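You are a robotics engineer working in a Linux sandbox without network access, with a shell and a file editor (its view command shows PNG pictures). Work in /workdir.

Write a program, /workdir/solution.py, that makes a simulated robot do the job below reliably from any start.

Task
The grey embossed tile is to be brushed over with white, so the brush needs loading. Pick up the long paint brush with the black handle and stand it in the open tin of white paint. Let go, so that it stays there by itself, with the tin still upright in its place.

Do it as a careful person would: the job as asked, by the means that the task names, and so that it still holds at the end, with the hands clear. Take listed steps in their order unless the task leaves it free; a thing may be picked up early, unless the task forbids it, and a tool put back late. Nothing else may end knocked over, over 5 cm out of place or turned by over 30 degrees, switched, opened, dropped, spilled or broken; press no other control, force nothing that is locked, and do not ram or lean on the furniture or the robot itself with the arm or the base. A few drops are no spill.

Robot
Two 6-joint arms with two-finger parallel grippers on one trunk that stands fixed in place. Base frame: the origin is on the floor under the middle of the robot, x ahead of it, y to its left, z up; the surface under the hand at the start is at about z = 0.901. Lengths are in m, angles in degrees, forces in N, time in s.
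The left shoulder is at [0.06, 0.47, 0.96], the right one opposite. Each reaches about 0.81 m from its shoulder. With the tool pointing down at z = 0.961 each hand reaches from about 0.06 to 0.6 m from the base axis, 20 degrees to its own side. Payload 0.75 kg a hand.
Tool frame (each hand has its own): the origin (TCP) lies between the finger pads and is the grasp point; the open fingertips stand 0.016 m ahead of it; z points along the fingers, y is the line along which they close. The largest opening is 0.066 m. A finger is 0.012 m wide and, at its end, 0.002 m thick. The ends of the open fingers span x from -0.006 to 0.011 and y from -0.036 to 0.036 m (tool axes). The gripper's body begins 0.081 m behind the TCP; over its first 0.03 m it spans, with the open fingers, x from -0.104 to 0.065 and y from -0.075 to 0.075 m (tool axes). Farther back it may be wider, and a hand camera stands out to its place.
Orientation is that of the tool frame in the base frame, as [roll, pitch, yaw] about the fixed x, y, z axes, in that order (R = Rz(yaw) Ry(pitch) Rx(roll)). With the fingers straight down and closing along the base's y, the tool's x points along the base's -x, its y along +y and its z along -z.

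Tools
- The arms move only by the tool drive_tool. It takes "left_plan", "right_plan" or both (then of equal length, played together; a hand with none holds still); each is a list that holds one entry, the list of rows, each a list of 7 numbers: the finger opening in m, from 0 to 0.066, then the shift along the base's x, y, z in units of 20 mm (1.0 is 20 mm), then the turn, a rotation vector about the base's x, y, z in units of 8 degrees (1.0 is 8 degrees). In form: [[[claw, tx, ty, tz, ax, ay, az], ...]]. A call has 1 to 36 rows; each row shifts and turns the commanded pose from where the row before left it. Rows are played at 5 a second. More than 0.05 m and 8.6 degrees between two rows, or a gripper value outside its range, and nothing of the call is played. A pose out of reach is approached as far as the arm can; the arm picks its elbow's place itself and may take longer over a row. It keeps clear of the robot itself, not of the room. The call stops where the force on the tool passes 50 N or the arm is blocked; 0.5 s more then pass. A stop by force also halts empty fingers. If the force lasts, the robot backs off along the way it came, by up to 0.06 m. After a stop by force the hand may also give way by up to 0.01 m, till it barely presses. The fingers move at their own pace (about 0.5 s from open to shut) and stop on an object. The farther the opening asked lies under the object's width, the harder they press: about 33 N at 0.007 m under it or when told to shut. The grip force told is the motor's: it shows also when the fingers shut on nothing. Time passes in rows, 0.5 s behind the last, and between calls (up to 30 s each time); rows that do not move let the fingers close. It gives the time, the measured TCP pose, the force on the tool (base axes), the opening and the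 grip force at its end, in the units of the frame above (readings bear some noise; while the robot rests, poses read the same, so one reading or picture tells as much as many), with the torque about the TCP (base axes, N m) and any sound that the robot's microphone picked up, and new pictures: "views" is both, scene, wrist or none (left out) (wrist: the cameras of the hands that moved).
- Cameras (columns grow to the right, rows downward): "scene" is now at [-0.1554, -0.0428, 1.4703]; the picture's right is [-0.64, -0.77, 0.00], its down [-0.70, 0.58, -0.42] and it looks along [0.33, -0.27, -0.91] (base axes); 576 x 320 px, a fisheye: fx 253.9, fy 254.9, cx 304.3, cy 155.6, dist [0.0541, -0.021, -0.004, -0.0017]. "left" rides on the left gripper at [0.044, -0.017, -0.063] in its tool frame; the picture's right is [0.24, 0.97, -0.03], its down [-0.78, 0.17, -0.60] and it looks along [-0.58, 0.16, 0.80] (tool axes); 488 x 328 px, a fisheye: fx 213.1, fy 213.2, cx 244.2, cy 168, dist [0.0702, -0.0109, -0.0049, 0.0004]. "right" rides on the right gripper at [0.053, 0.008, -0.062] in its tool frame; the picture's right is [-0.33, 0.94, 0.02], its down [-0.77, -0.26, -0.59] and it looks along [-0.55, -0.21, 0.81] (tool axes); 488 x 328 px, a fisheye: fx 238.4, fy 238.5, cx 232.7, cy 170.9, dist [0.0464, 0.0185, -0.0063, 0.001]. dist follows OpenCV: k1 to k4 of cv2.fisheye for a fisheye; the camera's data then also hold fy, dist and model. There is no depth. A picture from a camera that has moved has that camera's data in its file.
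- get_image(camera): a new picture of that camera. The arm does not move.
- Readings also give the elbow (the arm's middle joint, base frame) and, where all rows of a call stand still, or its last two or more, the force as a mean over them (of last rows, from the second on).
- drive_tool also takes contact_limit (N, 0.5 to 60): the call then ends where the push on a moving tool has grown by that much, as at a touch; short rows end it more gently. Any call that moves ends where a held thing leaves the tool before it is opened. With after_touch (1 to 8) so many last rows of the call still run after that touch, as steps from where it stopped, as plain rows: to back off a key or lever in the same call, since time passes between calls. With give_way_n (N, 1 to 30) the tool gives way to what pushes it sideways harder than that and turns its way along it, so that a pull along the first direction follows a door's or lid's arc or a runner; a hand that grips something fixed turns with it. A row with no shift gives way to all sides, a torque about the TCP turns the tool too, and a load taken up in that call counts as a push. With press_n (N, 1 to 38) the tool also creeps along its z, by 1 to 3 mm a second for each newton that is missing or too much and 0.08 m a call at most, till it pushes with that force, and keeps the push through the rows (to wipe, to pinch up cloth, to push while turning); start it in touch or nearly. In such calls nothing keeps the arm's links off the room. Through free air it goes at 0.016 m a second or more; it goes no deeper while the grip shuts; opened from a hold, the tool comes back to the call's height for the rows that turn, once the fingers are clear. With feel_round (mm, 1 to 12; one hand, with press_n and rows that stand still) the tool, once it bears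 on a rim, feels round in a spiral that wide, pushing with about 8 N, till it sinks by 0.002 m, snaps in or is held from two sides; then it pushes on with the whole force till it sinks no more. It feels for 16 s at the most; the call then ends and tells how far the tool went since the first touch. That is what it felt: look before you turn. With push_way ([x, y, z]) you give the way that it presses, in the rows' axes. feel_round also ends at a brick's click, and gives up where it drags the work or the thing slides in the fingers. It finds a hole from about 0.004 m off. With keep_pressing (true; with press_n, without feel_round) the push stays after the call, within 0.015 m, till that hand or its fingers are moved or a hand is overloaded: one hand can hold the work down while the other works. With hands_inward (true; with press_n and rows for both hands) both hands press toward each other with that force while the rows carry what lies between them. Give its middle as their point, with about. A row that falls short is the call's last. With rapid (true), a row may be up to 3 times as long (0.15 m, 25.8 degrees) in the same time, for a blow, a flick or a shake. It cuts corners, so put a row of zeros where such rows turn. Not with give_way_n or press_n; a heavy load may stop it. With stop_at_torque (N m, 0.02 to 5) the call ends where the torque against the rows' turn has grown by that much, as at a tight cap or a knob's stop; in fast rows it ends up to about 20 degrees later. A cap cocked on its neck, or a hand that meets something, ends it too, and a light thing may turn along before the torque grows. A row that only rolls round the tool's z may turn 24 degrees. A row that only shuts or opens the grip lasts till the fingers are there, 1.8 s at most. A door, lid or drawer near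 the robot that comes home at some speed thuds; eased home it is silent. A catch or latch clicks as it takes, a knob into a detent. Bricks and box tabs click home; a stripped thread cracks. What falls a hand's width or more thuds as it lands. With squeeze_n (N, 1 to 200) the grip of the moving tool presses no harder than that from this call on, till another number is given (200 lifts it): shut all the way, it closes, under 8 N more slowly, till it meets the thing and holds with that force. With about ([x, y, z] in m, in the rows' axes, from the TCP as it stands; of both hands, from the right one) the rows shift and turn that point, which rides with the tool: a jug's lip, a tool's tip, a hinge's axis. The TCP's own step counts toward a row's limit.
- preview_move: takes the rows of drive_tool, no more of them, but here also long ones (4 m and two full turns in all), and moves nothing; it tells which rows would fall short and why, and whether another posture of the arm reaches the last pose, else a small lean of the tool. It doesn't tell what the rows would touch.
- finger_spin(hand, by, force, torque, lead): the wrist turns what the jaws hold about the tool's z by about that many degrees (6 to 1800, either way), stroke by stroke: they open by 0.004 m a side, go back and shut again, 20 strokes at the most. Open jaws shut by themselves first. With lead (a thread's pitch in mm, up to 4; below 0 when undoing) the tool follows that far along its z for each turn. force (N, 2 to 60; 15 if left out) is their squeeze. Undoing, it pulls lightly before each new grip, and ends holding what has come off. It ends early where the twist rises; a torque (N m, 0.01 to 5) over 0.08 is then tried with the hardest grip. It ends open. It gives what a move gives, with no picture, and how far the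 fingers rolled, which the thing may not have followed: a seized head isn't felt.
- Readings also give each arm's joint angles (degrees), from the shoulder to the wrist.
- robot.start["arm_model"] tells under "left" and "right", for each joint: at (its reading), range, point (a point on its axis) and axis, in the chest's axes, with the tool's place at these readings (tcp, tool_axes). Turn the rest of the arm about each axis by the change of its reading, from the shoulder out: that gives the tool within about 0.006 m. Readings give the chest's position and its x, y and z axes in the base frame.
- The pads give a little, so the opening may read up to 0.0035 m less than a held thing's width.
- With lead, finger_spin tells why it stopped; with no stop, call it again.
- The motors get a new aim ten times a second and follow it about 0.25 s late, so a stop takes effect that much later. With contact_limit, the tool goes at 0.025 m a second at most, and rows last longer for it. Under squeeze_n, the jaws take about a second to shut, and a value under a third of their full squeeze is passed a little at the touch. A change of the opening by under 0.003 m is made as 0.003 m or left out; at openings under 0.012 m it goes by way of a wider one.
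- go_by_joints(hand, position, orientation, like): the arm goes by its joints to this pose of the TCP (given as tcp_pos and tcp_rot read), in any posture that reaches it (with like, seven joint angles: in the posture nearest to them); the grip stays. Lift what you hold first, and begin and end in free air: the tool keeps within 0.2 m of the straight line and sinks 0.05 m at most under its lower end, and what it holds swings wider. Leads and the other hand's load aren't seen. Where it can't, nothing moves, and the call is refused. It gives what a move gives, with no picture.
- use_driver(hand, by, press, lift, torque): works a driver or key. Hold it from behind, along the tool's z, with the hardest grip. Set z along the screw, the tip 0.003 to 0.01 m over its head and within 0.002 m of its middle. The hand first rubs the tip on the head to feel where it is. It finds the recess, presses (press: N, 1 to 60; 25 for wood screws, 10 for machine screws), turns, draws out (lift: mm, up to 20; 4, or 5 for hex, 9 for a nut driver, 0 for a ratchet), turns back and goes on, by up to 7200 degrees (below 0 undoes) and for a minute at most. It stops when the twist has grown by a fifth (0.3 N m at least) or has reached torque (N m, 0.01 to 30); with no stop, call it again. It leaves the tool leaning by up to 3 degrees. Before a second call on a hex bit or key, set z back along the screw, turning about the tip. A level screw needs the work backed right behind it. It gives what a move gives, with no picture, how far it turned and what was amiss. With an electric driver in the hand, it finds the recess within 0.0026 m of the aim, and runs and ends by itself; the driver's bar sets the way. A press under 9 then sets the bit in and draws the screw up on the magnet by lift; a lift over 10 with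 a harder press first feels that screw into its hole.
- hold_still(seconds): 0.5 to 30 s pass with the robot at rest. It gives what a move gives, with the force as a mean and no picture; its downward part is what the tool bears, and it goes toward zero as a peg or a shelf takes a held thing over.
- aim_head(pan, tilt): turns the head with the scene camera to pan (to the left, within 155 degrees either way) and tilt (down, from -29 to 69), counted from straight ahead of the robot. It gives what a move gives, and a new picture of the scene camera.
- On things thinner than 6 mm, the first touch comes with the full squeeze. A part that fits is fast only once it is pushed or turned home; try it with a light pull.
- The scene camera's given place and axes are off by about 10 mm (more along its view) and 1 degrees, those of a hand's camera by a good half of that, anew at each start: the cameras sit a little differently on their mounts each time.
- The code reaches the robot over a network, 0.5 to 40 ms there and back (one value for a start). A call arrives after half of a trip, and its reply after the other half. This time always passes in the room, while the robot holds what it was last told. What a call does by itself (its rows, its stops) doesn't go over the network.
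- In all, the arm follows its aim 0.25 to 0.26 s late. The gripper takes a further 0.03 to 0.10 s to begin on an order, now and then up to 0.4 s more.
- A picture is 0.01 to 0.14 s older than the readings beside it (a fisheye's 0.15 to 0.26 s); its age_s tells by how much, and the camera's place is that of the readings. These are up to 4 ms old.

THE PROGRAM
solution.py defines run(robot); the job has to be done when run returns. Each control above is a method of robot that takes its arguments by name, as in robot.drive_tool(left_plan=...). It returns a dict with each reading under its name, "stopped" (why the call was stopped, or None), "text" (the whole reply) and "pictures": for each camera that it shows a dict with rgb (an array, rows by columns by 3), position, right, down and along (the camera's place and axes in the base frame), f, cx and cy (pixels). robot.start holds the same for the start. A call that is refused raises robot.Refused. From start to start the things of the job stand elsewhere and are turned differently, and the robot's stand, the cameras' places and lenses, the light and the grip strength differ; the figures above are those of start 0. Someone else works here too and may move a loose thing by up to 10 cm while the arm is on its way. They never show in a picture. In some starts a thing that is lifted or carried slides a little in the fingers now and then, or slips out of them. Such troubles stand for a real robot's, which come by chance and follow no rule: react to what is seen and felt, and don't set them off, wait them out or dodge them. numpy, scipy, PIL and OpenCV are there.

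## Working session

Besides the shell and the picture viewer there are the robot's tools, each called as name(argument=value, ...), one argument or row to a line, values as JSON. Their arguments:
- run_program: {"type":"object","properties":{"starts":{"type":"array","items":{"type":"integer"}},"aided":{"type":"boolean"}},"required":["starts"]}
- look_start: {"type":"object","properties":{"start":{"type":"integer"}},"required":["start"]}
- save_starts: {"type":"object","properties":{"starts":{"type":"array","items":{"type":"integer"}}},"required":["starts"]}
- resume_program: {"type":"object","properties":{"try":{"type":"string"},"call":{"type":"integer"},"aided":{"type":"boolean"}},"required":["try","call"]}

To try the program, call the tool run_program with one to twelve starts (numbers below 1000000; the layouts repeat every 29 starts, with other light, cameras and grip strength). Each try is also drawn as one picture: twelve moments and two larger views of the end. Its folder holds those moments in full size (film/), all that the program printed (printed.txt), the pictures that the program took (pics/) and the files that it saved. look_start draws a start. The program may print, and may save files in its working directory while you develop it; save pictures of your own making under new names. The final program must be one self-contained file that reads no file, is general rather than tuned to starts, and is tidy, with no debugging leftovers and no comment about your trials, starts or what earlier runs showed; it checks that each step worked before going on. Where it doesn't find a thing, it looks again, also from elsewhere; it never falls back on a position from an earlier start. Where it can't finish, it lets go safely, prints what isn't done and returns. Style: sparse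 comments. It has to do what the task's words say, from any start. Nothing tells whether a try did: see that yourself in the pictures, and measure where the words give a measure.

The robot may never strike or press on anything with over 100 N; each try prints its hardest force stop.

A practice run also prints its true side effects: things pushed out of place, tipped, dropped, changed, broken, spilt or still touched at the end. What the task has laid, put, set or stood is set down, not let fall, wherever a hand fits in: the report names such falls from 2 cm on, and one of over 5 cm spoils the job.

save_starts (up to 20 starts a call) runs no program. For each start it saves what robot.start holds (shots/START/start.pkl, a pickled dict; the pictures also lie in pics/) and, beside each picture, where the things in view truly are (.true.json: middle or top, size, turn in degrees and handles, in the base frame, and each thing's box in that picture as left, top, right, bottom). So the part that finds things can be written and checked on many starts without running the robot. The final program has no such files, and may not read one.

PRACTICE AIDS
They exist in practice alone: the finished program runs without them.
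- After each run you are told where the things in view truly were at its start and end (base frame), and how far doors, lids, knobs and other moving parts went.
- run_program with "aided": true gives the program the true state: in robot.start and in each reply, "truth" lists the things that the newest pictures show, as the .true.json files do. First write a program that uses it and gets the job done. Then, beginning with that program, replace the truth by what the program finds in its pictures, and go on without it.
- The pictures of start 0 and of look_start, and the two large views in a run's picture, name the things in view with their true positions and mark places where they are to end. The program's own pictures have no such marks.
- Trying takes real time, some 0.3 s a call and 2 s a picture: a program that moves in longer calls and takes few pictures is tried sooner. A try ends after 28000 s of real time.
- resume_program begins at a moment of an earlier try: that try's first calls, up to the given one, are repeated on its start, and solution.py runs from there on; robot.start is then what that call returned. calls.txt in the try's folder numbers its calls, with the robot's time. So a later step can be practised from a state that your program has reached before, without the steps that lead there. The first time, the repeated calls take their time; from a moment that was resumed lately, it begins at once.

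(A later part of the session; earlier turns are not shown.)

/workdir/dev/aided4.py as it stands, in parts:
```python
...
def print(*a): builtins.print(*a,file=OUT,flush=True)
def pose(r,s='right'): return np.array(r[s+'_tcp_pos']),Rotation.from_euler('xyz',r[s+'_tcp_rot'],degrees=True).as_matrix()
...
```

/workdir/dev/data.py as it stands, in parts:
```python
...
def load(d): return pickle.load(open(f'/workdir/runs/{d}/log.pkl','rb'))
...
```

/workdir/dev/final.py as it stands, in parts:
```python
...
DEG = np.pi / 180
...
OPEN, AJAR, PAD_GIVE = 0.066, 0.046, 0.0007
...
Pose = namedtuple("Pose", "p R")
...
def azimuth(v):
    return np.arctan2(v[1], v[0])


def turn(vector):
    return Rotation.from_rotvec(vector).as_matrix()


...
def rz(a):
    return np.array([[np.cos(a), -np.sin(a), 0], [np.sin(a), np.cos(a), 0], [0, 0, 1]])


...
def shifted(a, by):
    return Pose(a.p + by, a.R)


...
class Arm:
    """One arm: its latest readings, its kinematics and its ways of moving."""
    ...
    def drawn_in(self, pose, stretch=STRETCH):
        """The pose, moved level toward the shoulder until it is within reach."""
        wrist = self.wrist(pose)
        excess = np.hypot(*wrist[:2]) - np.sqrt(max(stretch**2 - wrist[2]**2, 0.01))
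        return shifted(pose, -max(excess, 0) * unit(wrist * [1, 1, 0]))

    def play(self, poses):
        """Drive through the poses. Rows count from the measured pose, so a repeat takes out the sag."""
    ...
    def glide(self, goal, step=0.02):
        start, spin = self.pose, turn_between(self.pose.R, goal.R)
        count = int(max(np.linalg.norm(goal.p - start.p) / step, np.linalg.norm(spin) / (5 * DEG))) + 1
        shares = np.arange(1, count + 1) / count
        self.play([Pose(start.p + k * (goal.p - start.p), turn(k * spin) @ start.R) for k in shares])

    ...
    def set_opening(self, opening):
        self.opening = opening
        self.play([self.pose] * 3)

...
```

```bash
cd /workdir && python - <<'EOF'
import json,glob
for s in (207,221,223,222,206):
    d=json.load(open(f'shots/{s}/pics/000_scene.true.json'))
    items=d if isinstance(d,list) else d.get('things',d)
    for t in items:
        if 'brush' in str(t) or 'tin' in str(t): print(s,t)
EOF
```

```text
207 {'name': 'long black brush', 'centre': [0.308, -0.247, 0.899], 'size': [0.289, 0.039, 0.015], 'yaw': 86.0, 'tilt': 3, 'foot_top_z': [0.89, 0.907], 'box': [159, 235, 261, 301]}
207 {'name': 'white paint tin', 'centre': [0.522, -0.067, 0.938], 'size': [0.087, 0.087, 0.094], 'yaw': -92.0, 'tilt': 0, 'foot_top_z': [0.891, 0.985], 'box': [103, 214, 145, 263]}
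221 {'name': 'long black brush', 'centre': [0.386, -0.051, 0.899], 'size': [0.289, 0.039, 0.015], 'yaw': 132.0, 'tilt': 3, 'foot_top_z': [0.891, 0.908], 'box': [287, 89, 366, 142]}
221 {'name': 'white paint tin', 'centre': [0.575, 0.03, 0.939], 'size': [0.087, 0.087, 0.094], 'yaw': -93.0, 'tilt': 0, 'foot_top_z': [0.892, 0.986], 'box': [293, 39, 323, 78]}
223 {'name': 'long black brush', 'centre': [0.388, -0.223, 0.912], 'size': [0.289, 0.039, 0.015], 'yaw': -57.0, 'tilt': 3, 'foot_top_z': [0.904, 0.921], 'box': [283, 74, 351, 131]}
223 {'name': 'white paint tin', 'centre': [0.571, 0.038, 0.952], 'size': [0.087, 0.087, 0.094], 'yaw': -92.0, 'tilt': 0, 'foot_top_z': [0.905, 0.999], 'box': [202, 51, 239, 94]}
222 {'name': 'long black brush', 'centre': [0.379, -0.193, 0.904], 'size': [0.289, 0.039, 0.015], 'yaw': -56.0, 'tilt': 3, 'foot_top_z': [0.896, 0.913], 'box': [182, 244, 251, 325]}
222 {'name': 'white paint tin', 'centre': [0.587, -0.047, 0.944], 'size': [0.087, 0.087, 0.094], 'yaw': -94.0, 'tilt': 0, 'foot_top_z': [0.897, 0.991], 'box': [129, 222, 167, 268]}
206 {'name': 'long black brush', 'centre': [0.374, -0.322, 0.909], 'size': [0.289, 0.039, 0.015], 'yaw': 65.0, 'tilt': 3, 'foot_top_z': [0.9, 0.917], 'box': [186, 29, 287, 57]}
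206 {'name': 'white paint tin', 'centre': [0.579, -0.026, 0.948], 'size': [0.087, 0.087, 0.094], 'yaw': -89.0, 'tilt': 0, 'foot_top_z': [0.901, 0.995], 'box': [92, 21, 141, 72]}
```

```bash
cd /workdir && cp dev/final.py dev/final_v1_29of29.py && cat dev/build.sh && ls dev && cat dev/hooks.py 2>/dev/null; cat dev/rel.py dev/trace.py
```

```text
#!/bin/bash
cd /workdir; cat dev/final.py dev/w_log.py dev/w_hooks.py "$@" > solution.py; cd /tmp && python3 /workdir/solution.py && echo built
aided1.py
aided2.py
aided3.py
aided4.py
build.sh
collect.py
data.py
ends.py
ends020.png
ends2.py
ends_all.png
final.py
final_v1_29of29.py
kin.py
mont.py
moves.py
p_arm.py
p_head.py
p_task.py
p_vision.py
rel.py
replay.py
setbacks.png
sets.py
show.py
sumA.py
t_reach.py
t_scene.py
t_scene2.py
t_side.py
t_spot.py
t_spot2.py
t_stress.py
t_tin.py
t_two.py
t_watch.py
t_watch2.py
t_wrist.py
trace.py
vis.py
w_hooks.py
w_log.py
w_truth.py
import pickle,glob,numpy as np,sys
def st(r):
    tr={o['name']:o for o in r.get('truth') or []}
    b,n=tr.get('long black brush'),tr.get('white paint tin')
    y,l=np.radians(b['yaw']),np.radians(abs(b['tilt']-90)); d=np.array([np.cos(y)*np.sin(l),np.sin(y)*np.sin(l),-np.cos(l)])
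    t=(np.array(b['centre'])+0.1445*d-n['centre']-[0,0,0.047])*1000
    return "(%.0f %.0f %.0f) %d"%(t[0]*np.cos(y)+t[1]*np.sin(y),-t[0]*np.sin(y)+t[1]*np.cos(y),t[2],b['tilt']-90), np.array(n['centre'])
for d in sorted(glob.glob('/workdir/runs/'+sys.argv[1])):
    L=pickle.load(open(d+'/log.pkl','rb'))
    ks=[k for k,(t,r) in enumerate(L) if t.endswith('/dip')]
    if not ks: continue
    k=ks[-1]
    print(d.split('/')[-1].replace('start',''),' | '.join("%s z%.1f F%.0f"%(st(L[j][1])[0],(L[j][1]['right_tcp_pos'][2]-L[k][1]['right_tcp_pos'][2])*1000,L[j][1]['right_ft_force'][2]) for j in (k-1,k,k+1)),'| end',st(L[k+5][1])[0],'w',L[k][1]['right_gripper_width'],'tin',round(1000*np.linalg.norm(st(L[k+5][1])[1]-st(L[ks[0]-1][1])[1])))
import pickle, numpy as np, sys
np.set_printoptions(precision=3, suppress=True, linewidth=200)
L=pickle.load(open(f'/workdir/runs/{sys.argv[1]}/log.pkl','rb'))
for k,(t,r) in list(enumerate(L))[int(sys.argv[2])-1:int(sys.argv[3])]:
    if 'right_tcp_pos' not in r: continue
    tr={o['name']:o for o in r.get('truth') or []}
    b,n=tr.get('long black brush'),tr.get('white paint tin')
    print(k+1,t.split('/')[-1],r['right_tcp_pos'],r['right_ft_force'][2],r['right_gripper_width'],(b['centre'],b['yaw'],b['tilt']) if b else '')
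```

```bash
cd /workdir && cat dev/w_log.py dev/w_hooks.py && python dev/rel.py '01[789]*' && dev/build.sh
```

```text
import pickle, time, traceback
np.set_printoptions(precision=3, suppress=True, linewidth=200)
OUT = open("out.txt", "w"); LOG = []
def log(*a):
    print(*[round(x, 3) if isinstance(x, float) else x.round(1) if isinstance(x, np.ndarray) and abs(x).max() > 1.5 else x for x in a], file=OUT, flush=True)
class Spy:
    def __init__(s, robot): s.r = robot; s.start = robot.start; s.Refused = robot.Refused; s.true = {}; s.last = robot.start
    def __getattr__(s, name):
        def call(**kw):
            r = getattr(s.r, name)(**kw)
            tag = "/".join(f.name for f in traceback.extract_stack()[:-1] if f.name in vars(Job) and f.name != "attempt")
            LOG.append((tag, r))
            if "right_tcp_pos" in r: s.last = r
            for o in r.get("truth") or []: s.true[o["name"]] = o
            if r.get("stopped"): log("STOP", len(LOG), tag, r["stopped"])
            return r
        return call
_run = run
def run(robot):
    spy = Spy(robot)
    try: _run(spy)
    finally:
        log("END", spy.last["time"], len(LOG)); pickle.dump(LOG, open("log.pkl", "wb"))
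def hook(owner, name, after):
    f = getattr(owner, name) if owner else globals()[name]
    def g(*a, **k):
        try: r = f(*a, **k)
        except Exception as e:
            if name == "attempt" or name == "let_go": log("SETBACK", len(LOG), name, e)
            raise
        after(r, *a); return r
    setattr(owner, name, g) if owner else globals().__setitem__(name, g)
mm = lambda v: (np.array(v) * 1000).round().astype(int)
LAST = {}
hook(None, "search", lambda r, *a: LAST.update(fit=r))
hook(None, "brush_fits", lambda r, v, f: log(f.__name__[:4], mm(best(r).pose.p)[:2], round(azimuth(best(r).pose.R[:, 0]) / DEG), round(best(r).score, 2)))
hook(None, "spot_tin", lambda r, *a: log("tin", round(r.score, 2)))
hook(None, "standing_score", lambda r, *a: log("stand", round(r, 2), "upright", round(LAST["fit"].score, 2)))
hook(Job, "side_view", lambda r, *a: log("side", round(LAST["fit"].score, 2)))
hook(Job, "look_closer", lambda r, s, g, _: log("look", mm(g.R.T @ (r.p - g.p)), round(LAST["fit"].score, 2)))
def _g(r, s, b, t):
    e = Rotation.from_matrix(b.R.T @ r[0].R).as_euler("ZXY", degrees=True)
    d = (int(mm((r[0].p - b.p) @ b.R[:, 0])), round((-e[2]) % 360 - 180), round(e[1]), round(e[0]))
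    if d != (0, 30, 0, 0): log("grasp", d, r[1])
hook(Job, "plan_grasp", _g)
hook(Arm, "touch_table", lambda r, s: log("touch", round(float(s.pose.p[2]), 3), s.support))
hook(Job, "grip", lambda r, s: log("grip", mm(s.gripped_at())))
hook(Job, "lay_down", lambda r, s: log("laid"))
for n in ("attempt", "let_go"): hook(Job, n, lambda *a: 0)
def _true_tip(s):
    if not s.robot.true: return ""
    b, n = s.robot.true["long black brush"], s.robot.true["white paint tin"]
    y, l = b["yaw"] * DEG, abs(b["tilt"] - 90) * DEG
    d = np.array([np.cos(y) * np.sin(l), np.sin(y) * np.sin(l), -np.cos(l)])
    return f"true {mm(rz(-s.bearing) @ (b['centre'] + 0.1445 * d - n['centre'] - 0.047 * UP))} {b['tilt'] - 90}"
def _w(r, s, views):
    b = chain(shifted(s.hand.pose, s.offset), s.held)
    log("watch", round(float(far_tin_score(views[0], s.tin)), 2), "slant", round(s.slant() / DEG), "tip", mm(rz(-s.bearing) @ (tip_of(b) - s.tin.p)), *[round(float(outline_score(v, b)), 2) for v in views], _true_tip(s))
hook(Job, "watch", _w)
hook(Job, "dip", lambda r, s: log("dip", round(s.bearing/DEG), mm(s.gripped_at()), s.hand.support, _true_tip(s)))
STATES = []
_watch = Job.watch
def watch(s, views):
    rec = dict(k=len(LOG), tin=tuple(s.tin), corr=tuple(s.correction), hand=tuple(s.hand.pose), held=tuple(s.held), offset=s.offset.copy(), at=s.gripped_at(),
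               pics=(LOG[-2][1]["pictures"].get("scene"), LOG[-1][1]["pictures"]["left"]), truth=dict(s.robot.true))
    STATES.append(rec)
    try:
        x = _watch(s, views); rec["fit"] = tuple(chain(shifted(s.hand.pose, s.offset), s.held)); return x
    finally: pickle.dump(STATES, open("states.pkl", "wb"))
Job.watch = watch
017_75 (10 1 -50) 31 z37.6 F4 | (22 3 -88) 31 z0.0 F4 | (33 1 -86) 37 z-0.2 F-1 | end (33 1 -86) 37 w 0.0129 tin 0
017_76 (17 2 -47) 32 z40.5 F2 | (27 1 -88) 32 z0.0 F3 | (33 2 -89) 36 z-0.3 F1 | end (33 1 -90) 36 w 0.0135 tin 0
017_77 (17 4 -58) 31 z34.7 F6 | (31 6 -89) 33 z0.0 F5 | (34 1 -80) 39 z-0.1 F-1 | end (35 2 -78) 40 w 0.0127 tin 1
017_78 (17 6 -53) 32 z37.6 F6 | (26 6 -90) 32 z0.0 F4 | (35 -0 -87) 37 z-1.0 F3 | end (35 -0 -87) 37 w 0.0128 tin 0
017_79 (15 3 -51) 32 z37.8 F6 | (26 5 -88) 32 z0.0 F6 | (34 1 -89) 36 z0.2 F5 | end (33 -0 -89) 36 w 0.0126 tin 0
017_80 (10 -3 -56) 31 z34.2 F5 | (24 -1 -88) 32 z0.0 F7 | (34 1 -86) 37 z0.0 F-0 | end (34 0 -86) 37 w 0.0125 tin 0
017_81 (15 2 -54) 31 z34.4 F6 | (28 6 -88) 32 z0.0 F7 | (35 -0 -86) 37 z-4.6 F2 | end (35 -0 -86) 37 w 0.0132 tin 0
017_82 (16 6 -48) 32 z40.5 F4 | (27 6 -88) 32 z0.0 F3 | (34 3 -88) 36 z0.0 F3 | end (35 4 -89) 36 w 0.0129 tin 1
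017_83 (16 -1 -51) 32 z34.9 F6 | (29 -1 -87) 32 z0.0 F5 | (35 -1 -81) 39 z0.0 F5 | end (34 -0 -80) 39 w 0.013 tin 0
017_84 (28 -7 -89) 32 z6.5 F10 | (31 -3 -89) 35 z0.0 F10 | (34 -0 -89) 36 z-11.6 F4 | end (34 -0 -89) 36 w 0.0117 tin 8
017_85 (20 -1 -57) 33 z33.5 F5 | (32 -0 -88) 34 z0.0 F5 | (34 1 -87) 37 z-2.6 F4 | end (34 1 -87) 37 w 0.0124 tin 1
017_86 (18 1 -53) 32 z35.8 F6 | (29 5 -89) 32 z0.0 F5 | (34 0 -86) 37 z-0.1 F-1 | end (34 0 -86) 37 w 0.0123 tin 0
018_100 (14 1 -52) 31 z37.5 F5 | (27 5 -89) 31 z0.0 F4 | (34 -1 -90) 36 z1.2 F1 | end (34 -1 -90) 36 w 0.0129 tin 0
018_103 (14 -2 -55) 31 z31.5 F3 | (23 4 -89) 29 z0.0 F3 | (34 -0 -89) 36 z-1.3 F4 | end (34 -0 -89) 36 w 0.0133 tin 0
018_112 (18 -0 -51) 33 z35.6 F6 | (29 1 -87) 33 z0.0 F6 | (35 0 -86) 37 z-0.9 F7 | end (35 0 -86) 37 w 0.0126 tin 0
018_113 (18 -4 -56) 30 z31.7 F6 | (28 -3 -87) 30 z0.0 F8 | (35 -1 -84) 38 z-6.6 F4 | end (35 0 -84) 38 w 0.0126 tin 0
018_88 (16 9 -51) 31 z37.4 F6 | (27 11 -88) 31 z0.0 F6 | (34 1 -85) 37 z0.1 F4 | end (34 2 -85) 37 w 0.0131 tin 0
018_91 (17 -0 -49) 32 z37.9 F7 | (27 0 -87) 32 z0.0 F6 | (35 1 -87) 37 z0.1 F-0 | end (35 1 -86) 37 w 0.0128 tin 1
018_95 (16 1 -54) 30 z21.8 F4 | (17 -1 -88) 21 z0.0 F3 | (34 -1 -86) 37 z0.2 F3 | end (34 -1 -86) 37 w 0.0135 tin 0
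018_97 (15 2 -58) 32 z32.5 F5 | (28 4 -88) 33 z0.0 F5 | (34 2 -86) 37 z-2.1 F4 | end (34 2 -86) 37 w 0.0124 tin 0
019_109 (14 1 -52) 32 z35.4 F6 | (30 -0 -88) 34 z0.0 F6 | (34 0 -89) 36 z0.0 F-1 | end (34 0 -89) 36 w 0.0125 tin 0
019_117 (15 -0 -49) 32 z37.5 F6 | (28 4 -87) 32 z0.0 F6 | (34 1 -89) 36 z0.4 F5 | end (34 1 -89) 36 w 0.0125 tin 0
019_132 (14 -4 -59) 29 z30.7 F3 | (27 0 -88) 30 z0.0 F4 | (35 -1 -84) 38 z-2.5 F3 | end (34 -1 -83) 38 w 0.013 tin 0
019_99 (25 -7 -46) 32 z39.2 F4 | (29 -7 -87) 30 z0.0 F4 | (34 -1 -83) 38 z0.7 F2 | end (34 -1 -83) 38 w 0.0127 tin 0
built
```

run_program(
  starts=[207,221,223,206],
  aided=true,
)

```text
start 207: the program ran to its end; ended at 101 s after 53 calls; force stops 0; side effects: none; picture: runs/024_start207/film.png
truly, at the start (base frame, m): long black brush middle [0.308, -0.247, 0.899], turned 86.0 degrees; white paint tin middle [0.522, -0.067, 0.938], turned -92.0 degrees; two-tier stand middle [1.067, -0.249, 1.041], turned 58.0 degrees; pillar candle middle [0.553, 0.513, 0.953], turned -90.0 degrees; wooden plaque middle [0.594, 0.315, 0.9], turned -42.0 degrees
truly, at the end (base frame, m): long black brush middle [0.494, -0.122, 1.02], turned 64.0 degrees; white paint tin middle [0.522, -0.067, 0.938], turned -92.0 degrees; two-tier stand middle [1.067, -0.249, 1.041], turned 58.0 degrees; pillar candle middle [0.553, 0.513, 0.953], turned -90.0 degrees
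The brush stands in the tin of white paint.

start 221: the program ran to its end; ended at 113 s after 54 calls; force stops 0; side effects: none; picture: runs/024_start221/film.png
truly, at the start (base frame, m): long black brush middle [0.386, -0.051, 0.899], turned 132.0 degrees; white paint tin middle [0.575, 0.03, 0.939], turned -93.0 degrees; two-tier stand middle [1.114, -0.142, 1.042], turned -120.0 degrees
truly, at the end (base frame, m): long black brush middle [0.549, -0.024, 1.02], turned 65.0 degrees; white paint tin middle [0.575, 0.03, 0.939], turned -93.0 degrees; two-tier stand middle [1.114, -0.142, 1.042], turned -120.0 degrees
The brush stands in the tin of white paint.

start 223: the program ran to its end; ended at 114 s after 62 calls; force stops 0; side effects: none; picture: runs/024_start223/film.png
truly, at the start (base frame, m): long black brush middle [0.388, -0.223, 0.912], turned -57.0 degrees; white paint tin middle [0.571, 0.038, 0.952], turned -92.0 degrees; two-tier stand middle [1.253, -0.11, 1.055], turned 41.0 degrees; wooden plaque middle [0.64, 0.43, 0.914], turned -61.0 degrees
truly, at the end (base frame, m): long black brush middle [0.539, -0.019, 1.035], turned 61.0 degrees; white paint tin middle [0.571, 0.038, 0.952], turned -92.0 degrees; two-tier stand middle [1.253, -0.11, 1.055], turned 41.0 degrees
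Setback: the brush is no longer where it was seen.
The brush stands in the tin of white paint.

start 206: the program ran to its end; ended at 127 s after 71 calls; force stops 0; side effects: none; picture: runs/024_start206/film.png
truly, at the start (base frame, m): long black brush middle [0.374, -0.322, 0.909], turned 65.0 degrees; white paint tin middle [0.579, -0.026, 0.948], turned -89.0 degrees; two-tier stand middle [1.167, -0.202, 1.051], turned 177.0 degrees; pillar candle middle [0.59, 0.515, 0.957], turned -84.0 degrees; lid middle [0.498, -0.548, 1.027], turned -14.0 degrees
truly, at the end (base frame, m): long black brush middle [0.547, -0.071, 1.027], turned 58.0 degrees; white paint tin middle [0.579, -0.026, 0.948], turned -89.0 degrees; two-tier stand middle [1.167, -0.202, 1.051], turned 177.0 degrees; lid middle [0.498, -0.548, 1.027], turned -14.0 degrees; stoneware jar middle [0.498, -0.548, 0.962], turned -14.0 degrees; pillar candle middle [0.59, 0.515, 0.957], turned -84.0 degrees
Setback: stopped in row 4 (right hand): the held thing left the tool.
The brush stands in the tin of white paint.
```

```bash
cd /workdir && python dev/rel.py '024*' && python - <<'EOF'
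import pickle,glob,numpy as np
def st(r):
    tr={o['name']:o for o in r.get('truth') or []}
    b,n=tr.get('long black brush'),tr.get('white paint tin')
    if not b or not n: return ''
    y,l=np.radians(b['yaw']),np.radians(abs(b['tilt']-90)); d=np.array([np.cos(y)*np.sin(l),np.sin(y)*np.sin(l),-np.cos(l)])
    t=(np.array(b['centre'])+0.1445*d-n['centre']-[0,0,0.047])*1000
    return "(%.0f %.0f %.0f) %d foot %.0f"%(t[0]*np.cos(y)+t[1]*np.sin(y),-t[0]*np.sin(y)+t[1]*np.cos(y),t[2],b['tilt']-90,1000*(b['foot_top_z'][0]-n['foot_top_z'][0]))
for d in sorted(glob.glob('/workdir/runs/024*')):
    L=pickle.load(open(d+'/log.pkl','rb'))
    ks=[k for k,(t,r) in enumerate(L) if '/dip' in t]
    print(d)
    for k in range(ks[0],len(L)):
        t,r=L[k]
        if 'right_tcp_pos' in r: print('  ',k+1,t.split('/')[-1],r['time'],r['right_tcp_pos'],r['right_ft_force'][2],r['right_gripper_width'],st(r))
print(L[-1][1]['truth'])
EOF
```

```text
024_206 (14 6 -51) 32 z39.5 F5 | (27 9 -88) 33 z0.0 F4 | (33 3 -84) 37 z-0.7 F3 | end (35 3 -83) 38 w 0.0128 tin 0
024_207 (16 -2 -50) 31 z35.9 F7 | (30 -3 -84) 32 z0.0 F7 | (34 1 -75) 41 z0.0 F-0 | end (33 1 -74) 41 w 0.0129 tin 0
024_221 (13 1 -50) 32 z38.5 F6 | (27 -0 -87) 33 z0.0 F5 | (34 1 -80) 39 z-0.3 F0 | end (34 1 -78) 40 w 0.0122 tin 0
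024_223 (16 4 -53) 32 z35.1 F6 | (29 7 -85) 33 z0.0 F6 | (35 0 -70) 43 z-1.1 F5 | end (35 -0 -70) 43 w 0.0134 tin 0
/workdir/runs/024_start206
   57 dip 96.6 [0.5335, -0.1125, 1.1269] 4.8 0.0124 (3 3 -12) 32 foot 78
   58 head_view 97.7 [0.5335, -0.1125, 1.1269] 5.5 0.0124 (3 3 -12) 32 foot 78
   60 dip 103.2 [0.537, -0.1019, 1.0884] 4.6 0.0124 (14 6 -51) 32 foot 40
   61 dip 105.0 [0.5419, -0.0921, 1.0489] 3.9 0.0128 (27 9 -88) 33 foot 1
   62 let_go 106.3 [0.5423, -0.0918, 1.0482] 3.4 0.0248 (33 3 -84) 37 foot 5
   63 let_go 107.8 [0.5416, -0.091, 1.0473] 2.5 0.066 (33 3 -84) 37 foot 5
   64 let_go 110.4 [0.5063, -0.157, 1.0731] -3.6 0.066 (33 3 -84) 37 foot 5
   65 let_go 113.7 [0.4621, -0.2333, 1.1688] -1.9 0.066 (35 3 -83) 38 foot 6
   66 let_go 114.8 [0.4624, -0.2338, 1.1862] -8.9 0.066 (35 3 -83) 38 foot 6
   67 let_go 120.0 [0.2872, -0.4683, 1.2271] -9.9 0.066 (34 2 -82) 38 foot 6
   68 head_view 121.0 [0.2871, -0.4684, 1.2271] -11.4 0.066 (34 2 -82) 38 foot 6
   70 let_go 122.4 [0.2789, -0.4698, 1.2241] 13.8 0.066 (34 2 -82) 38 foot 6
   71  127.2 [0.2788, -0.4698, 1.224] 14.0 0.066 (34 3 -82) 38 foot 7
/workdir/runs/024_start207
   39 dip 69.1 [0.4785, -0.1532, 1.1157] 6.8 0.0125 (3 -0 -11) 31 foot 79
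   40 head_view 70.1 [0.4785, -0.1532, 1.1157] 6.6 0.0125 (3 -0 -11) 31 foot 79
   42 dip 76.1 [0.4837, -0.1415, 1.0767] 7.0 0.0125 (16 -2 -50) 31 foot 41
   43 dip 77.8 [0.489, -0.1313, 1.0408] 6.8 0.0129 (30 -3 -84) 32 foot 6
   44 let_go 79.6 [0.4889, -0.1311, 1.0408] -0.5 0.0254 (34 1 -75) 41 foot 14
   45 let_go 81.1 [0.4889, -0.1311, 1.0408] -0.2 0.0655 (34 1 -75) 41 foot 14
   46 let_go 83.7 [0.4502, -0.1963, 1.0614] -3.7 0.0655 (34 1 -74) 41 foot 15
   47 let_go 87.0 [0.4045, -0.2742, 1.1509] -9.4 0.0655 (33 1 -74) 41 foot 15
   48 let_go 88.3 [0.405, -0.2741, 1.1913] -9.4 0.0655 (33 1 -74) 41 foot 15
   49 let_go 93.5 [0.2759, -0.4706, 1.2311] -14.8 0.0655 (35 1 -72) 42 foot 15
   50 head_view 94.5 [0.2759, -0.4707, 1.2311] -14.4 0.0655 (35 1 -72) 42 foot 16
   52 let_go 95.9 [0.2838, -0.4706, 1.2211] 14.0 0.0655 (35 1 -72) 42 foot 16
   53  100.6 [0.2838, -0.4705, 1.221] 15.2 0.0655 (35 1 -72) 42 foot 16
/workdir/runs/024_start221
   40 dip 81.7 [0.5246, -0.0598, 1.1202] 6.8 0.0118 (3 3 -11) 33 foot 78
   41 head_view 82.7 [0.5245, -0.0598, 1.1201] 5.9 0.0118 (3 3 -11) 33 foot 77
   43 dip 88.3 [0.5302, -0.0499, 1.0835] 5.7 0.0118 (13 1 -50) 32 foot 40
   44 dip 90.1 [0.5339, -0.0384, 1.045] 5.0 0.0122 (27 -0 -87) 33 foot 2
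   45 let_go 92.0 [0.5332, -0.0378, 1.0447] 0.4 0.025 (34 1 -80) 39 foot 8
   46 let_go 93.6 [0.5327, -0.0376, 1.0443] -0.8 0.0655 (33 0 -79) 39 foot 10
   47 let_go 96.1 [0.5058, -0.1061, 1.0617] -4.4 0.0655 (33 0 -79) 39 foot 10
   48 let_go 99.4 [0.4717, -0.1895, 1.1583] 0.4 0.0655 (34 1 -78) 40 foot 10
   49 let_go 100.6 [0.4702, -0.1892, 1.1858] -9.8 0.0655 (34 1 -78) 40 foot 10
   50 let_go 105.5 [0.2879, -0.4602, 1.2279] -10.0 0.0655 (33 1 -78) 40 foot 12
   51 head_view 106.6 [0.2878, -0.4603, 1.2279] -10.8 0.0655 (33 1 -78) 40 foot 12
   53 let_go 108.0 [0.2792, -0.4711, 1.2246] 14.8 0.0655 (33 1 -78) 40 foot 12
   54  112.6 [0.2792, -0.4711, 1.2246] 15.4 0.0655 (33 1 -77) 40 foot 12
/workdir/runs/024_start223
   48 dip 84.2 [0.5311, -0.0527, 1.1256] 5.9 0.013 (4 4 -14) 32 foot 76
   49 head_view 85.2 [0.5307, -0.0525, 1.1259] 5.2 0.013 (4 6 -14) 32 foot 76
   51 dip 90.8 [0.5383, -0.0427, 1.0864] 5.7 0.013 (16 4 -53) 32 foot 37
   52 dip 92.5 [0.5433, -0.0325, 1.0513] 6.0 0.0134 (29 7 -85) 33 foot 3
   53 let_go 94.0 [0.5427, -0.0317, 1.0502] 5.2 0.0245 (35 0 -70) 43 foot 18
   54 let_go 95.6 [0.5427, -0.0318, 1.0501] 2.7 0.0659 (35 -0 -70) 43 foot 18
   55 let_go 98.1 [0.5095, -0.0999, 1.0687] -4.1 0.0659 (35 -0 -70) 43 foot 18
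   56 let_go 101.4 [0.474, -0.1784, 1.1645] 1.2 0.0659 (35 -0 -70) 43 foot 18
   57 let_go 102.5 [0.4728, -0.1791, 1.1851] -8.8 0.0659 (35 -0 -70) 43 foot 19
   58 let_go 107.5 [0.2891, -0.4609, 1.228] -10.7 0.0659 (34 1 -70) 43 foot 19
   59 head_view 108.5 [0.2889, -0.4613, 1.2281] -11.0 0.0659 (34 1 -70) 43 foot 19
   61 let_go 109.9 [0.2781, -0.471, 1.2244] 14.8 0.0659 (34 1 -70) 43 foot 19
   62  114.4 [0.2781, -0.471, 1.2244] 14.8 0.0659 (33 0 -70) 43 foot 20
[{'name': 'long black brush', 'centre': [0.539, -0.019, 1.035], 'size': [0.289, 0.039, 0.015], 'yaw': 61.0, 'tilt': 133, 'foot_top_z': [0.925, 1.146]}, {'name': 'white paint tin', 'centre': [0.571, 0.038, 0.952], 'size': [0.087, 0.087, 0.094], 'yaw': -92.0, 'tilt': 0, 'foot_top_z': [0.905, 0.999]}, {'name': 'two-tier stand', 'centre': [1.253, -0.11, 1.055], 'size': [0.242, 0.242, 0.3], 'yaw': 41.0, 'tilt': 0, 'foot_top_z': [0.905, 1.205]}]
```

```bash
cd /workdir && cat > dev/x_base.py <<'EOF'

def st(r):
    tr={o['name']:o for o in r.get('truth') or []}
    b,n=tr.get('long black brush'),tr.get('white paint tin')
    if not b or not n: return ''
    y,l=np.radians(b['yaw']),np.radians(abs(b['tilt']-90)); d=np.array([np.cos(y)*np.sin(l),np.sin(y)*np.sin(l),-np.cos(l)])
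    t=(np.array(b['centre'])+0.1445*d-n['centre']-[0,0,0.047])*1000
    return "(%.0f %.0f %.0f) %d foot %.0f tin %s %d"%(t[0]*np.cos(y)+t[1]*np.sin(y),-t[0]*np.sin(y)+t[1]*np.cos(y),t[2],b['tilt']-90,1000*(b['foot_top_z'][0]-n['foot_top_z'][0]), n['centre'], n['tilt'])
class Spy:
    def __init__(s, robot): s.r = robot; s.start = robot.start; s.Refused = robot.Refused
    def __getattr__(s, name):
        def call(**kw):
            r = getattr(s.r, name)(**kw)
            if "right_tcp_pos" in r: print(name[:5], r['time'], r['right_tcp_pos'][2], r['right_ft_force'][2], r['right_gripper_width'], st(r))
            return r
        return call
def setup(robot):
    robot = Spy(robot); hand = Arm(robot, "right"); hand.opening = 0.0
    robot.aim_head(pan=-10, tilt=45)
    return robot, hand
EOF
cat > dev/x1.py <<'EOF'
def run(robot):
    robot, hand = setup(robot)
    hand.opening = 0.025; hand.play([hand.pose])
    hand.set_opening(OPEN)
    for back, up in ((0.08, 0.035), (0.09, 0.09)):
        away = rz(azimuth(hand.pose.R[:, 2])) @ [-back, 0, up]
        hand.glide(hand.drawn_in(shifted(hand.pose, away)), 0.01)
    for _ in range(10): robot.hold_still(seconds=30)
EOF
cat dev/final.py dev/x_base.py dev/x1.py > solution.py
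```

```text
(no output)
```

resume_program(
  try="024_start223",
  call=52,
  aided=true,
)

```text
start 223: the program ran to its end; ended at 407 s after 15 calls; force stops 0; side effects: none; picture: runs/025_start223/film.png
truly, at the start (base frame, m): long black brush middle [0.388, -0.223, 0.912], turned -57.0 degrees; white paint tin middle [0.571, 0.038, 0.952], turned -92.0 degrees; two-tier stand middle [1.253, -0.11, 1.055], turned 41.0 degrees; wooden plaque middle [0.64, 0.43, 0.914], turned -61.0 degrees
truly, at the end (base frame, m): long black brush middle [0.532, -0.02, 1.038], turned 55.0 degrees; white paint tin middle [0.571, 0.038, 0.952], turned -92.0 degrees; two-tier stand middle [1.253, -0.11, 1.055], turned 41.0 degrees; white paint lid middle [0.726, 0.172, 0.907], turned -92.0 degrees; wooden plaque middle [0.64, 0.43, 0.914], turned -61.0 degrees; embossed tin tile middle [0.718, -0.284, 0.916], turned -36.0 degrees; glue stick middle [0.759, 0.056, 0.953], turned 137.0 degrees
aim_h 93.5 1.0514 5.5 0.013 (29 7 -85) 33 foot 3 tin [0.571, 0.038, 0.952] 0
drive 94.7 1.0504 5.1 0.025 (30 -3 -63) 44 foot 26 tin [0.571, 0.038, 0.952] 0
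drive 96.2 1.0503 2.4 0.0658 (34 -1 -61) 46 foot 25 tin [0.571, 0.038, 0.952] 0
drive 98.7 1.0682 -4.2 0.0658 (34 -1 -61) 46 foot 25 tin [0.571, 0.038, 0.952] 0
drive 102.0 1.1649 1.0 0.0658 (34 -1 -61) 46 foot 25 tin [0.571, 0.038, 0.952] 0
hold_ 132.5 1.1649 0.1 0.0658 (34 -1 -61) 46 foot 25 tin [0.571, 0.038, 0.952] 0
hold_ 163.1 1.1648 0.7 0.0658 (34 -1 -61) 46 foot 25 tin [0.571, 0.038, 0.952] 0
hold_ 193.6 1.1648 0.4 0.0658 (34 -1 -61) 46 foot 25 tin [0.571, 0.038, 0.952] 0
hold_ 224.1 1.1648 -0.1 0.0658 (34 -1 -61) 46 foot 25 tin [0.571, 0.038, 0.952] 0
hold_ 254.6 1.1647 0.8 0.0658 (34 -1 -61) 46 foot 25 tin [0.571, 0.038, 0.952] 0
hold_ 285.1 1.1647 -0.4 0.0658 (34 -1 -61) 46 foot 25 tin [0.571, 0.038, 0.952] 0
hold_ 315.6 1.1647 0.1 0.0658 (34 -1 -61) 46 foot 25 tin [0.571, 0.038, 0.952] 0
hold_ 346.1 1.1647 0.2 0.0658 (34 -1 -61) 46 foot 25 tin [0.571, 0.038, 0.952] 0
hold_ 376.6 1.1647 -1.0 0.0658 (34 -1 -61) 46 foot 25 tin [0.571, 0.038, 0.952] 0
hold_ 407.1 1.1647 0.5 0.0658 (34 -1 -61) 46 foot 25 tin [0.571, 0.038, 0.952] 0
```

```bash
cd /workdir && cat > dev/x2.py <<'EOF'
def run(robot):
    robot, hand = setup(robot)
    for n in (10, 3, 1):
        robot.drive_tool(right_plan=[[[0.0,0,0,0,0,0,0]]*3], squeeze_n=n)
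    for w in (0.0165, 0.0197, 0.023, 0.03, 0.066):
        robot.drive_tool(right_plan=[[[w,0,0,0,0,0,0]]*2])
    robot.hold_still(seconds=10)
EOF
cat dev/final.py dev/x_base.py dev/x2.py > solution.py
```

```text
(no output)
```

resume_program(
  try="024_start223",
  call=52,
  aided=true,
)

```text
start 223: the program ran to its end; ended at 113 s after 10 calls; force stops 0; side effects: the hand isn't clear of brush; picture: runs/026_start223/film.png
truly, at the start (base frame, m): long black brush middle [0.388, -0.223, 0.912], turned -57.0 degrees; white paint tin middle [0.571, 0.038, 0.952], turned -92.0 degrees; two-tier stand middle [1.253, -0.11, 1.055], turned 41.0 degrees; wooden plaque middle [0.64, 0.43, 0.914], turned -61.0 degrees
truly, at the end (base frame, m): long black brush middle [0.533, -0.016, 1.036], turned 56.0 degrees; white paint tin middle [0.571, 0.038, 0.952], turned -92.0 degrees; two-tier stand middle [1.253, -0.11, 1.055], turned 41.0 degrees; glue stick middle [0.759, 0.056, 0.953], turned 137.0 degrees; white paint lid middle [0.726, 0.172, 0.907], turned -92.0 degrees; embossed tin tile middle [0.718, -0.284, 0.916], turned -36.0 degrees; wooden plaque middle [0.64, 0.43, 0.914], turned -61.0 degrees
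aim_h 93.5 1.0514 5.5 0.013 (29 7 -85) 33 foot 3 tin [0.571, 0.038, 0.952] 0
drive 94.7 1.0504 5.1 0.0134 (30 8 -86) 33 foot 3 tin [0.571, 0.038, 0.952] 0
drive 95.8 1.0504 2.4 0.0139 (30 8 -86) 33 foot 2 tin [0.571, 0.038, 0.952] 0
drive 96.9 1.0503 2.5 0.0141 (30 8 -86) 33 foot 3 tin [0.571, 0.038, 0.952] 0
drive 98.3 1.0503 3.7 0.015 (33 2 -69) 43 foot 21 tin [0.571, 0.038, 0.952] 0
drive 99.5 1.0503 3.8 0.02 (33 1 -69) 43 foot 21 tin [0.571, 0.038, 0.952] 0
drive 100.4 1.0503 3.0 0.023 (33 1 -69) 43 foot 21 tin [0.571, 0.038, 0.952] 0
drive 101.7 1.0503 3.5 0.0301 (33 1 -69) 43 foot 21 tin [0.571, 0.038, 0.952] 0
drive 102.8 1.0503 3.7 0.0659 (33 1 -69) 43 foot 21 tin [0.571, 0.038, 0.952] 0
hold_ 113.3 1.0502 5.1 0.0659 (34 1 -67) 44 foot 22 tin [0.571, 0.038, 0.952] 0
```

```bash
cd /workdir && cat > dev/x3.py <<'EOF'
def run(robot):
    robot, hand = setup(robot)
    for w in (0.0165, 0.0197, 0.023, 0.03, 0.066):
        robot.drive_tool(right_plan=[[[w,0,0,0,0,0,0]]])
    robot.hold_still(seconds=10)
EOF
cat dev/final.py dev/x_base.py dev/x3.py > solution.py; python - <<'EOF'
import cv2,glob,numpy as np
t=[]
for s in (200,207,221,223,222,206):
    im=cv2.imread(glob.glob(f'/workdir/runs/02[012]_start{s}/film.png')[0])
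    k=cv2.resize(im[715:815,240:640],None,fx=1.8,fy=1.8,interpolation=cv2.INTER_CUBIC); cv2.putText(k,str(s),(4,18),0,0.6,(255,255,255),2); t.append(k)
cv2.imwrite('/workdir/dev/goals.png',np.hstack([np.vstack(t[:3]),np.vstack(t[3:])]))
EOF
```

```text
(no output)
```

resume_program(
  try="024_start223",
  call=51,
  aided=true,
)

```text
start 223: the program ran to its end; ended at 107 s after 7 calls; force stops 0; side effects: the hand isn't clear of brush; picture: runs/027_start223/film.png
truly, at the start (base frame, m): long black brush middle [0.388, -0.223, 0.912], turned -57.0 degrees; white paint tin middle [0.571, 0.038, 0.952], turned -92.0 degrees; two-tier stand middle [1.253, -0.11, 1.055], turned 41.0 degrees; wooden plaque middle [0.64, 0.43, 0.914], turned -61.0 degrees
truly, at the end (base frame, m): long black brush middle [0.54, -0.017, 1.035], turned 60.0 degrees; white paint tin middle [0.571, 0.038, 0.952], turned -92.0 degrees; two-tier stand middle [1.253, -0.11, 1.055], turned 41.0 degrees; glue stick middle [0.759, 0.056, 0.953], turned 137.0 degrees; white paint lid middle [0.726, 0.172, 0.907], turned -92.0 degrees; embossed tin tile middle [0.718, -0.284, 0.916], turned -36.0 degrees; wooden plaque middle [0.64, 0.43, 0.914], turned -61.0 degrees
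aim_h 91.8 1.0864 5.3 0.013 (16 4 -53) 32 foot 37 tin [0.571, 0.038, 0.952] 0
drive 93.1 1.0874 5.7 0.017 (34 -0 -72) 42 foot 17 tin [0.571, 0.038, 0.952] 0
drive 94.3 1.0867 3.0 0.02 (34 -0 -72) 42 foot 17 tin [0.571, 0.038, 0.952] 0
drive 95.0 1.0854 1.0 0.023 (34 -0 -72) 42 foot 17 tin [0.571, 0.038, 0.952] 0
drive 95.9 1.0851 2.2 0.0301 (34 -1 -72) 42 foot 17 tin [0.571, 0.038, 0.952] 0
drive 96.8 1.085 2.1 0.0659 (35 -1 -71) 43 foot 18 tin [0.571, 0.038, 0.952] 0
hold_ 107.4 1.0849 2.0 0.0659 (35 -1 -70) 43 foot 19 tin [0.571, 0.038, 0.952] 0
```

View /workdir/dev/goals.png

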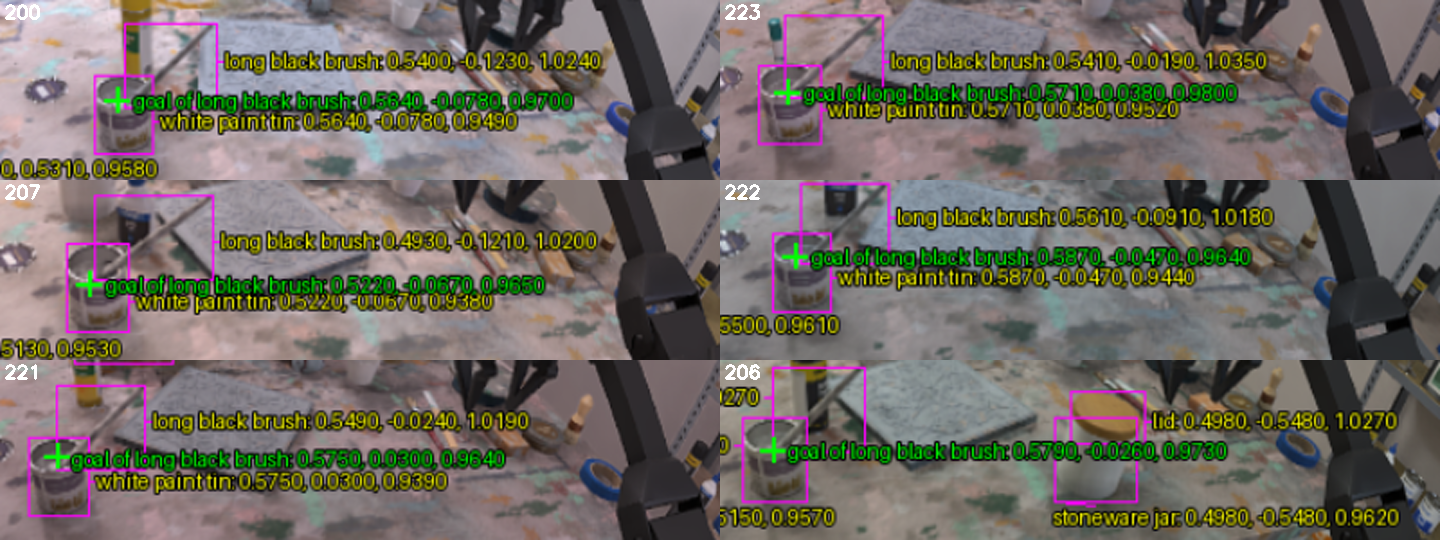

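```bash
cd /workdir && cat > dev/x4.py <<'EOF'
def run(robot):
    robot, hand = setup(robot)
    b = azimuth(hand.pose.R[:, 2])
    tip = hand.pose.p + rz(b) @ [0.17*np.sin(33*DEG), 0, -0.17*np.cos(33*DEG)]
    T = turn(rz(b) @ [0, -3*DEG, 0])
    hand.glide(Pose(tip + T @ (hand.pose.p - tip) + rz(b) @ [0.005, -0.004, -0.003], T @ hand.pose.R), 0.003)
    hand.set_opening(0.025)
    hand.set_opening(OPEN)
    for _ in range(3): robot.hold_still(seconds=10)
EOF
cat dev/final.py dev/x_base.py dev/x4.py > solution.py
```

```text
(no output)
```

resume_program(
  try="024_start223",
  call=52,
  aided=true,
)

```text
start 223: the program ran to its end; ended at 130 s after 7 calls; force stops 0; side effects: the hand isn't clear of brush; picture: runs/028_start223/film.png
truly, at the start (base frame, m): long black brush middle [0.388, -0.223, 0.912], turned -57.0 degrees; white paint tin middle [0.571, 0.038, 0.952], turned -92.0 degrees; two-tier stand middle [1.253, -0.11, 1.055], turned 41.0 degrees; wooden plaque middle [0.64, 0.43, 0.914], turned -61.0 degrees
truly, at the end (base frame, m): long black brush middle [0.541, -0.022, 1.036], turned 63.0 degrees; white paint tin middle [0.571, 0.038, 0.952], turned -92.0 degrees; two-tier stand middle [1.253, -0.11, 1.055], turned 41.0 degrees; glue stick middle [0.759, 0.056, 0.953], turned 137.0 degrees; white paint lid middle [0.726, 0.172, 0.907], turned -92.0 degrees; embossed tin tile middle [0.718, -0.284, 0.916], turned -36.0 degrees; wooden plaque middle [0.64, 0.43, 0.914], turned -61.0 degrees
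aim_h 93.5 1.0514 5.5 0.013 (29 7 -85) 33 foot 3 tin [0.571, 0.038, 0.952] 0
drive 95.1 1.0438 5.4 0.0131 (33 4 -88) 35 foot 0 tin [0.571, 0.038, 0.952] 0
drive 96.6 1.0441 5.3 0.0251 (34 -0 -70) 43 foot 20 tin [0.571, 0.038, 0.952] 0
drive 98.1 1.043 4.5 0.0658 (34 -0 -70) 43 foot 20 tin [0.571, 0.038, 0.952] 0
hold_ 108.6 1.043 5.1 0.0658 (34 -0 -67) 44 foot 21 tin [0.571, 0.038, 0.952] 0
hold_ 119.1 1.0429 6.1 0.0658 (34 -0 -67) 44 foot 22 tin [0.571, 0.038, 0.952] 0
hold_ 129.6 1.0429 4.5 0.0658 (33 -1 -67) 44 foot 22 tin [0.571, 0.038, 0.952] 0
```

```bash
cd /workdir && cp dev/final.py solution.py && cmp solution.py runs/022_start228/solution.py && echo "identical to the 29-try version" && grep -nE "truth|open\(|pickle|import (os|json|sys)" solution.py; echo done
```

```text
identical to the 29-try version
done
```

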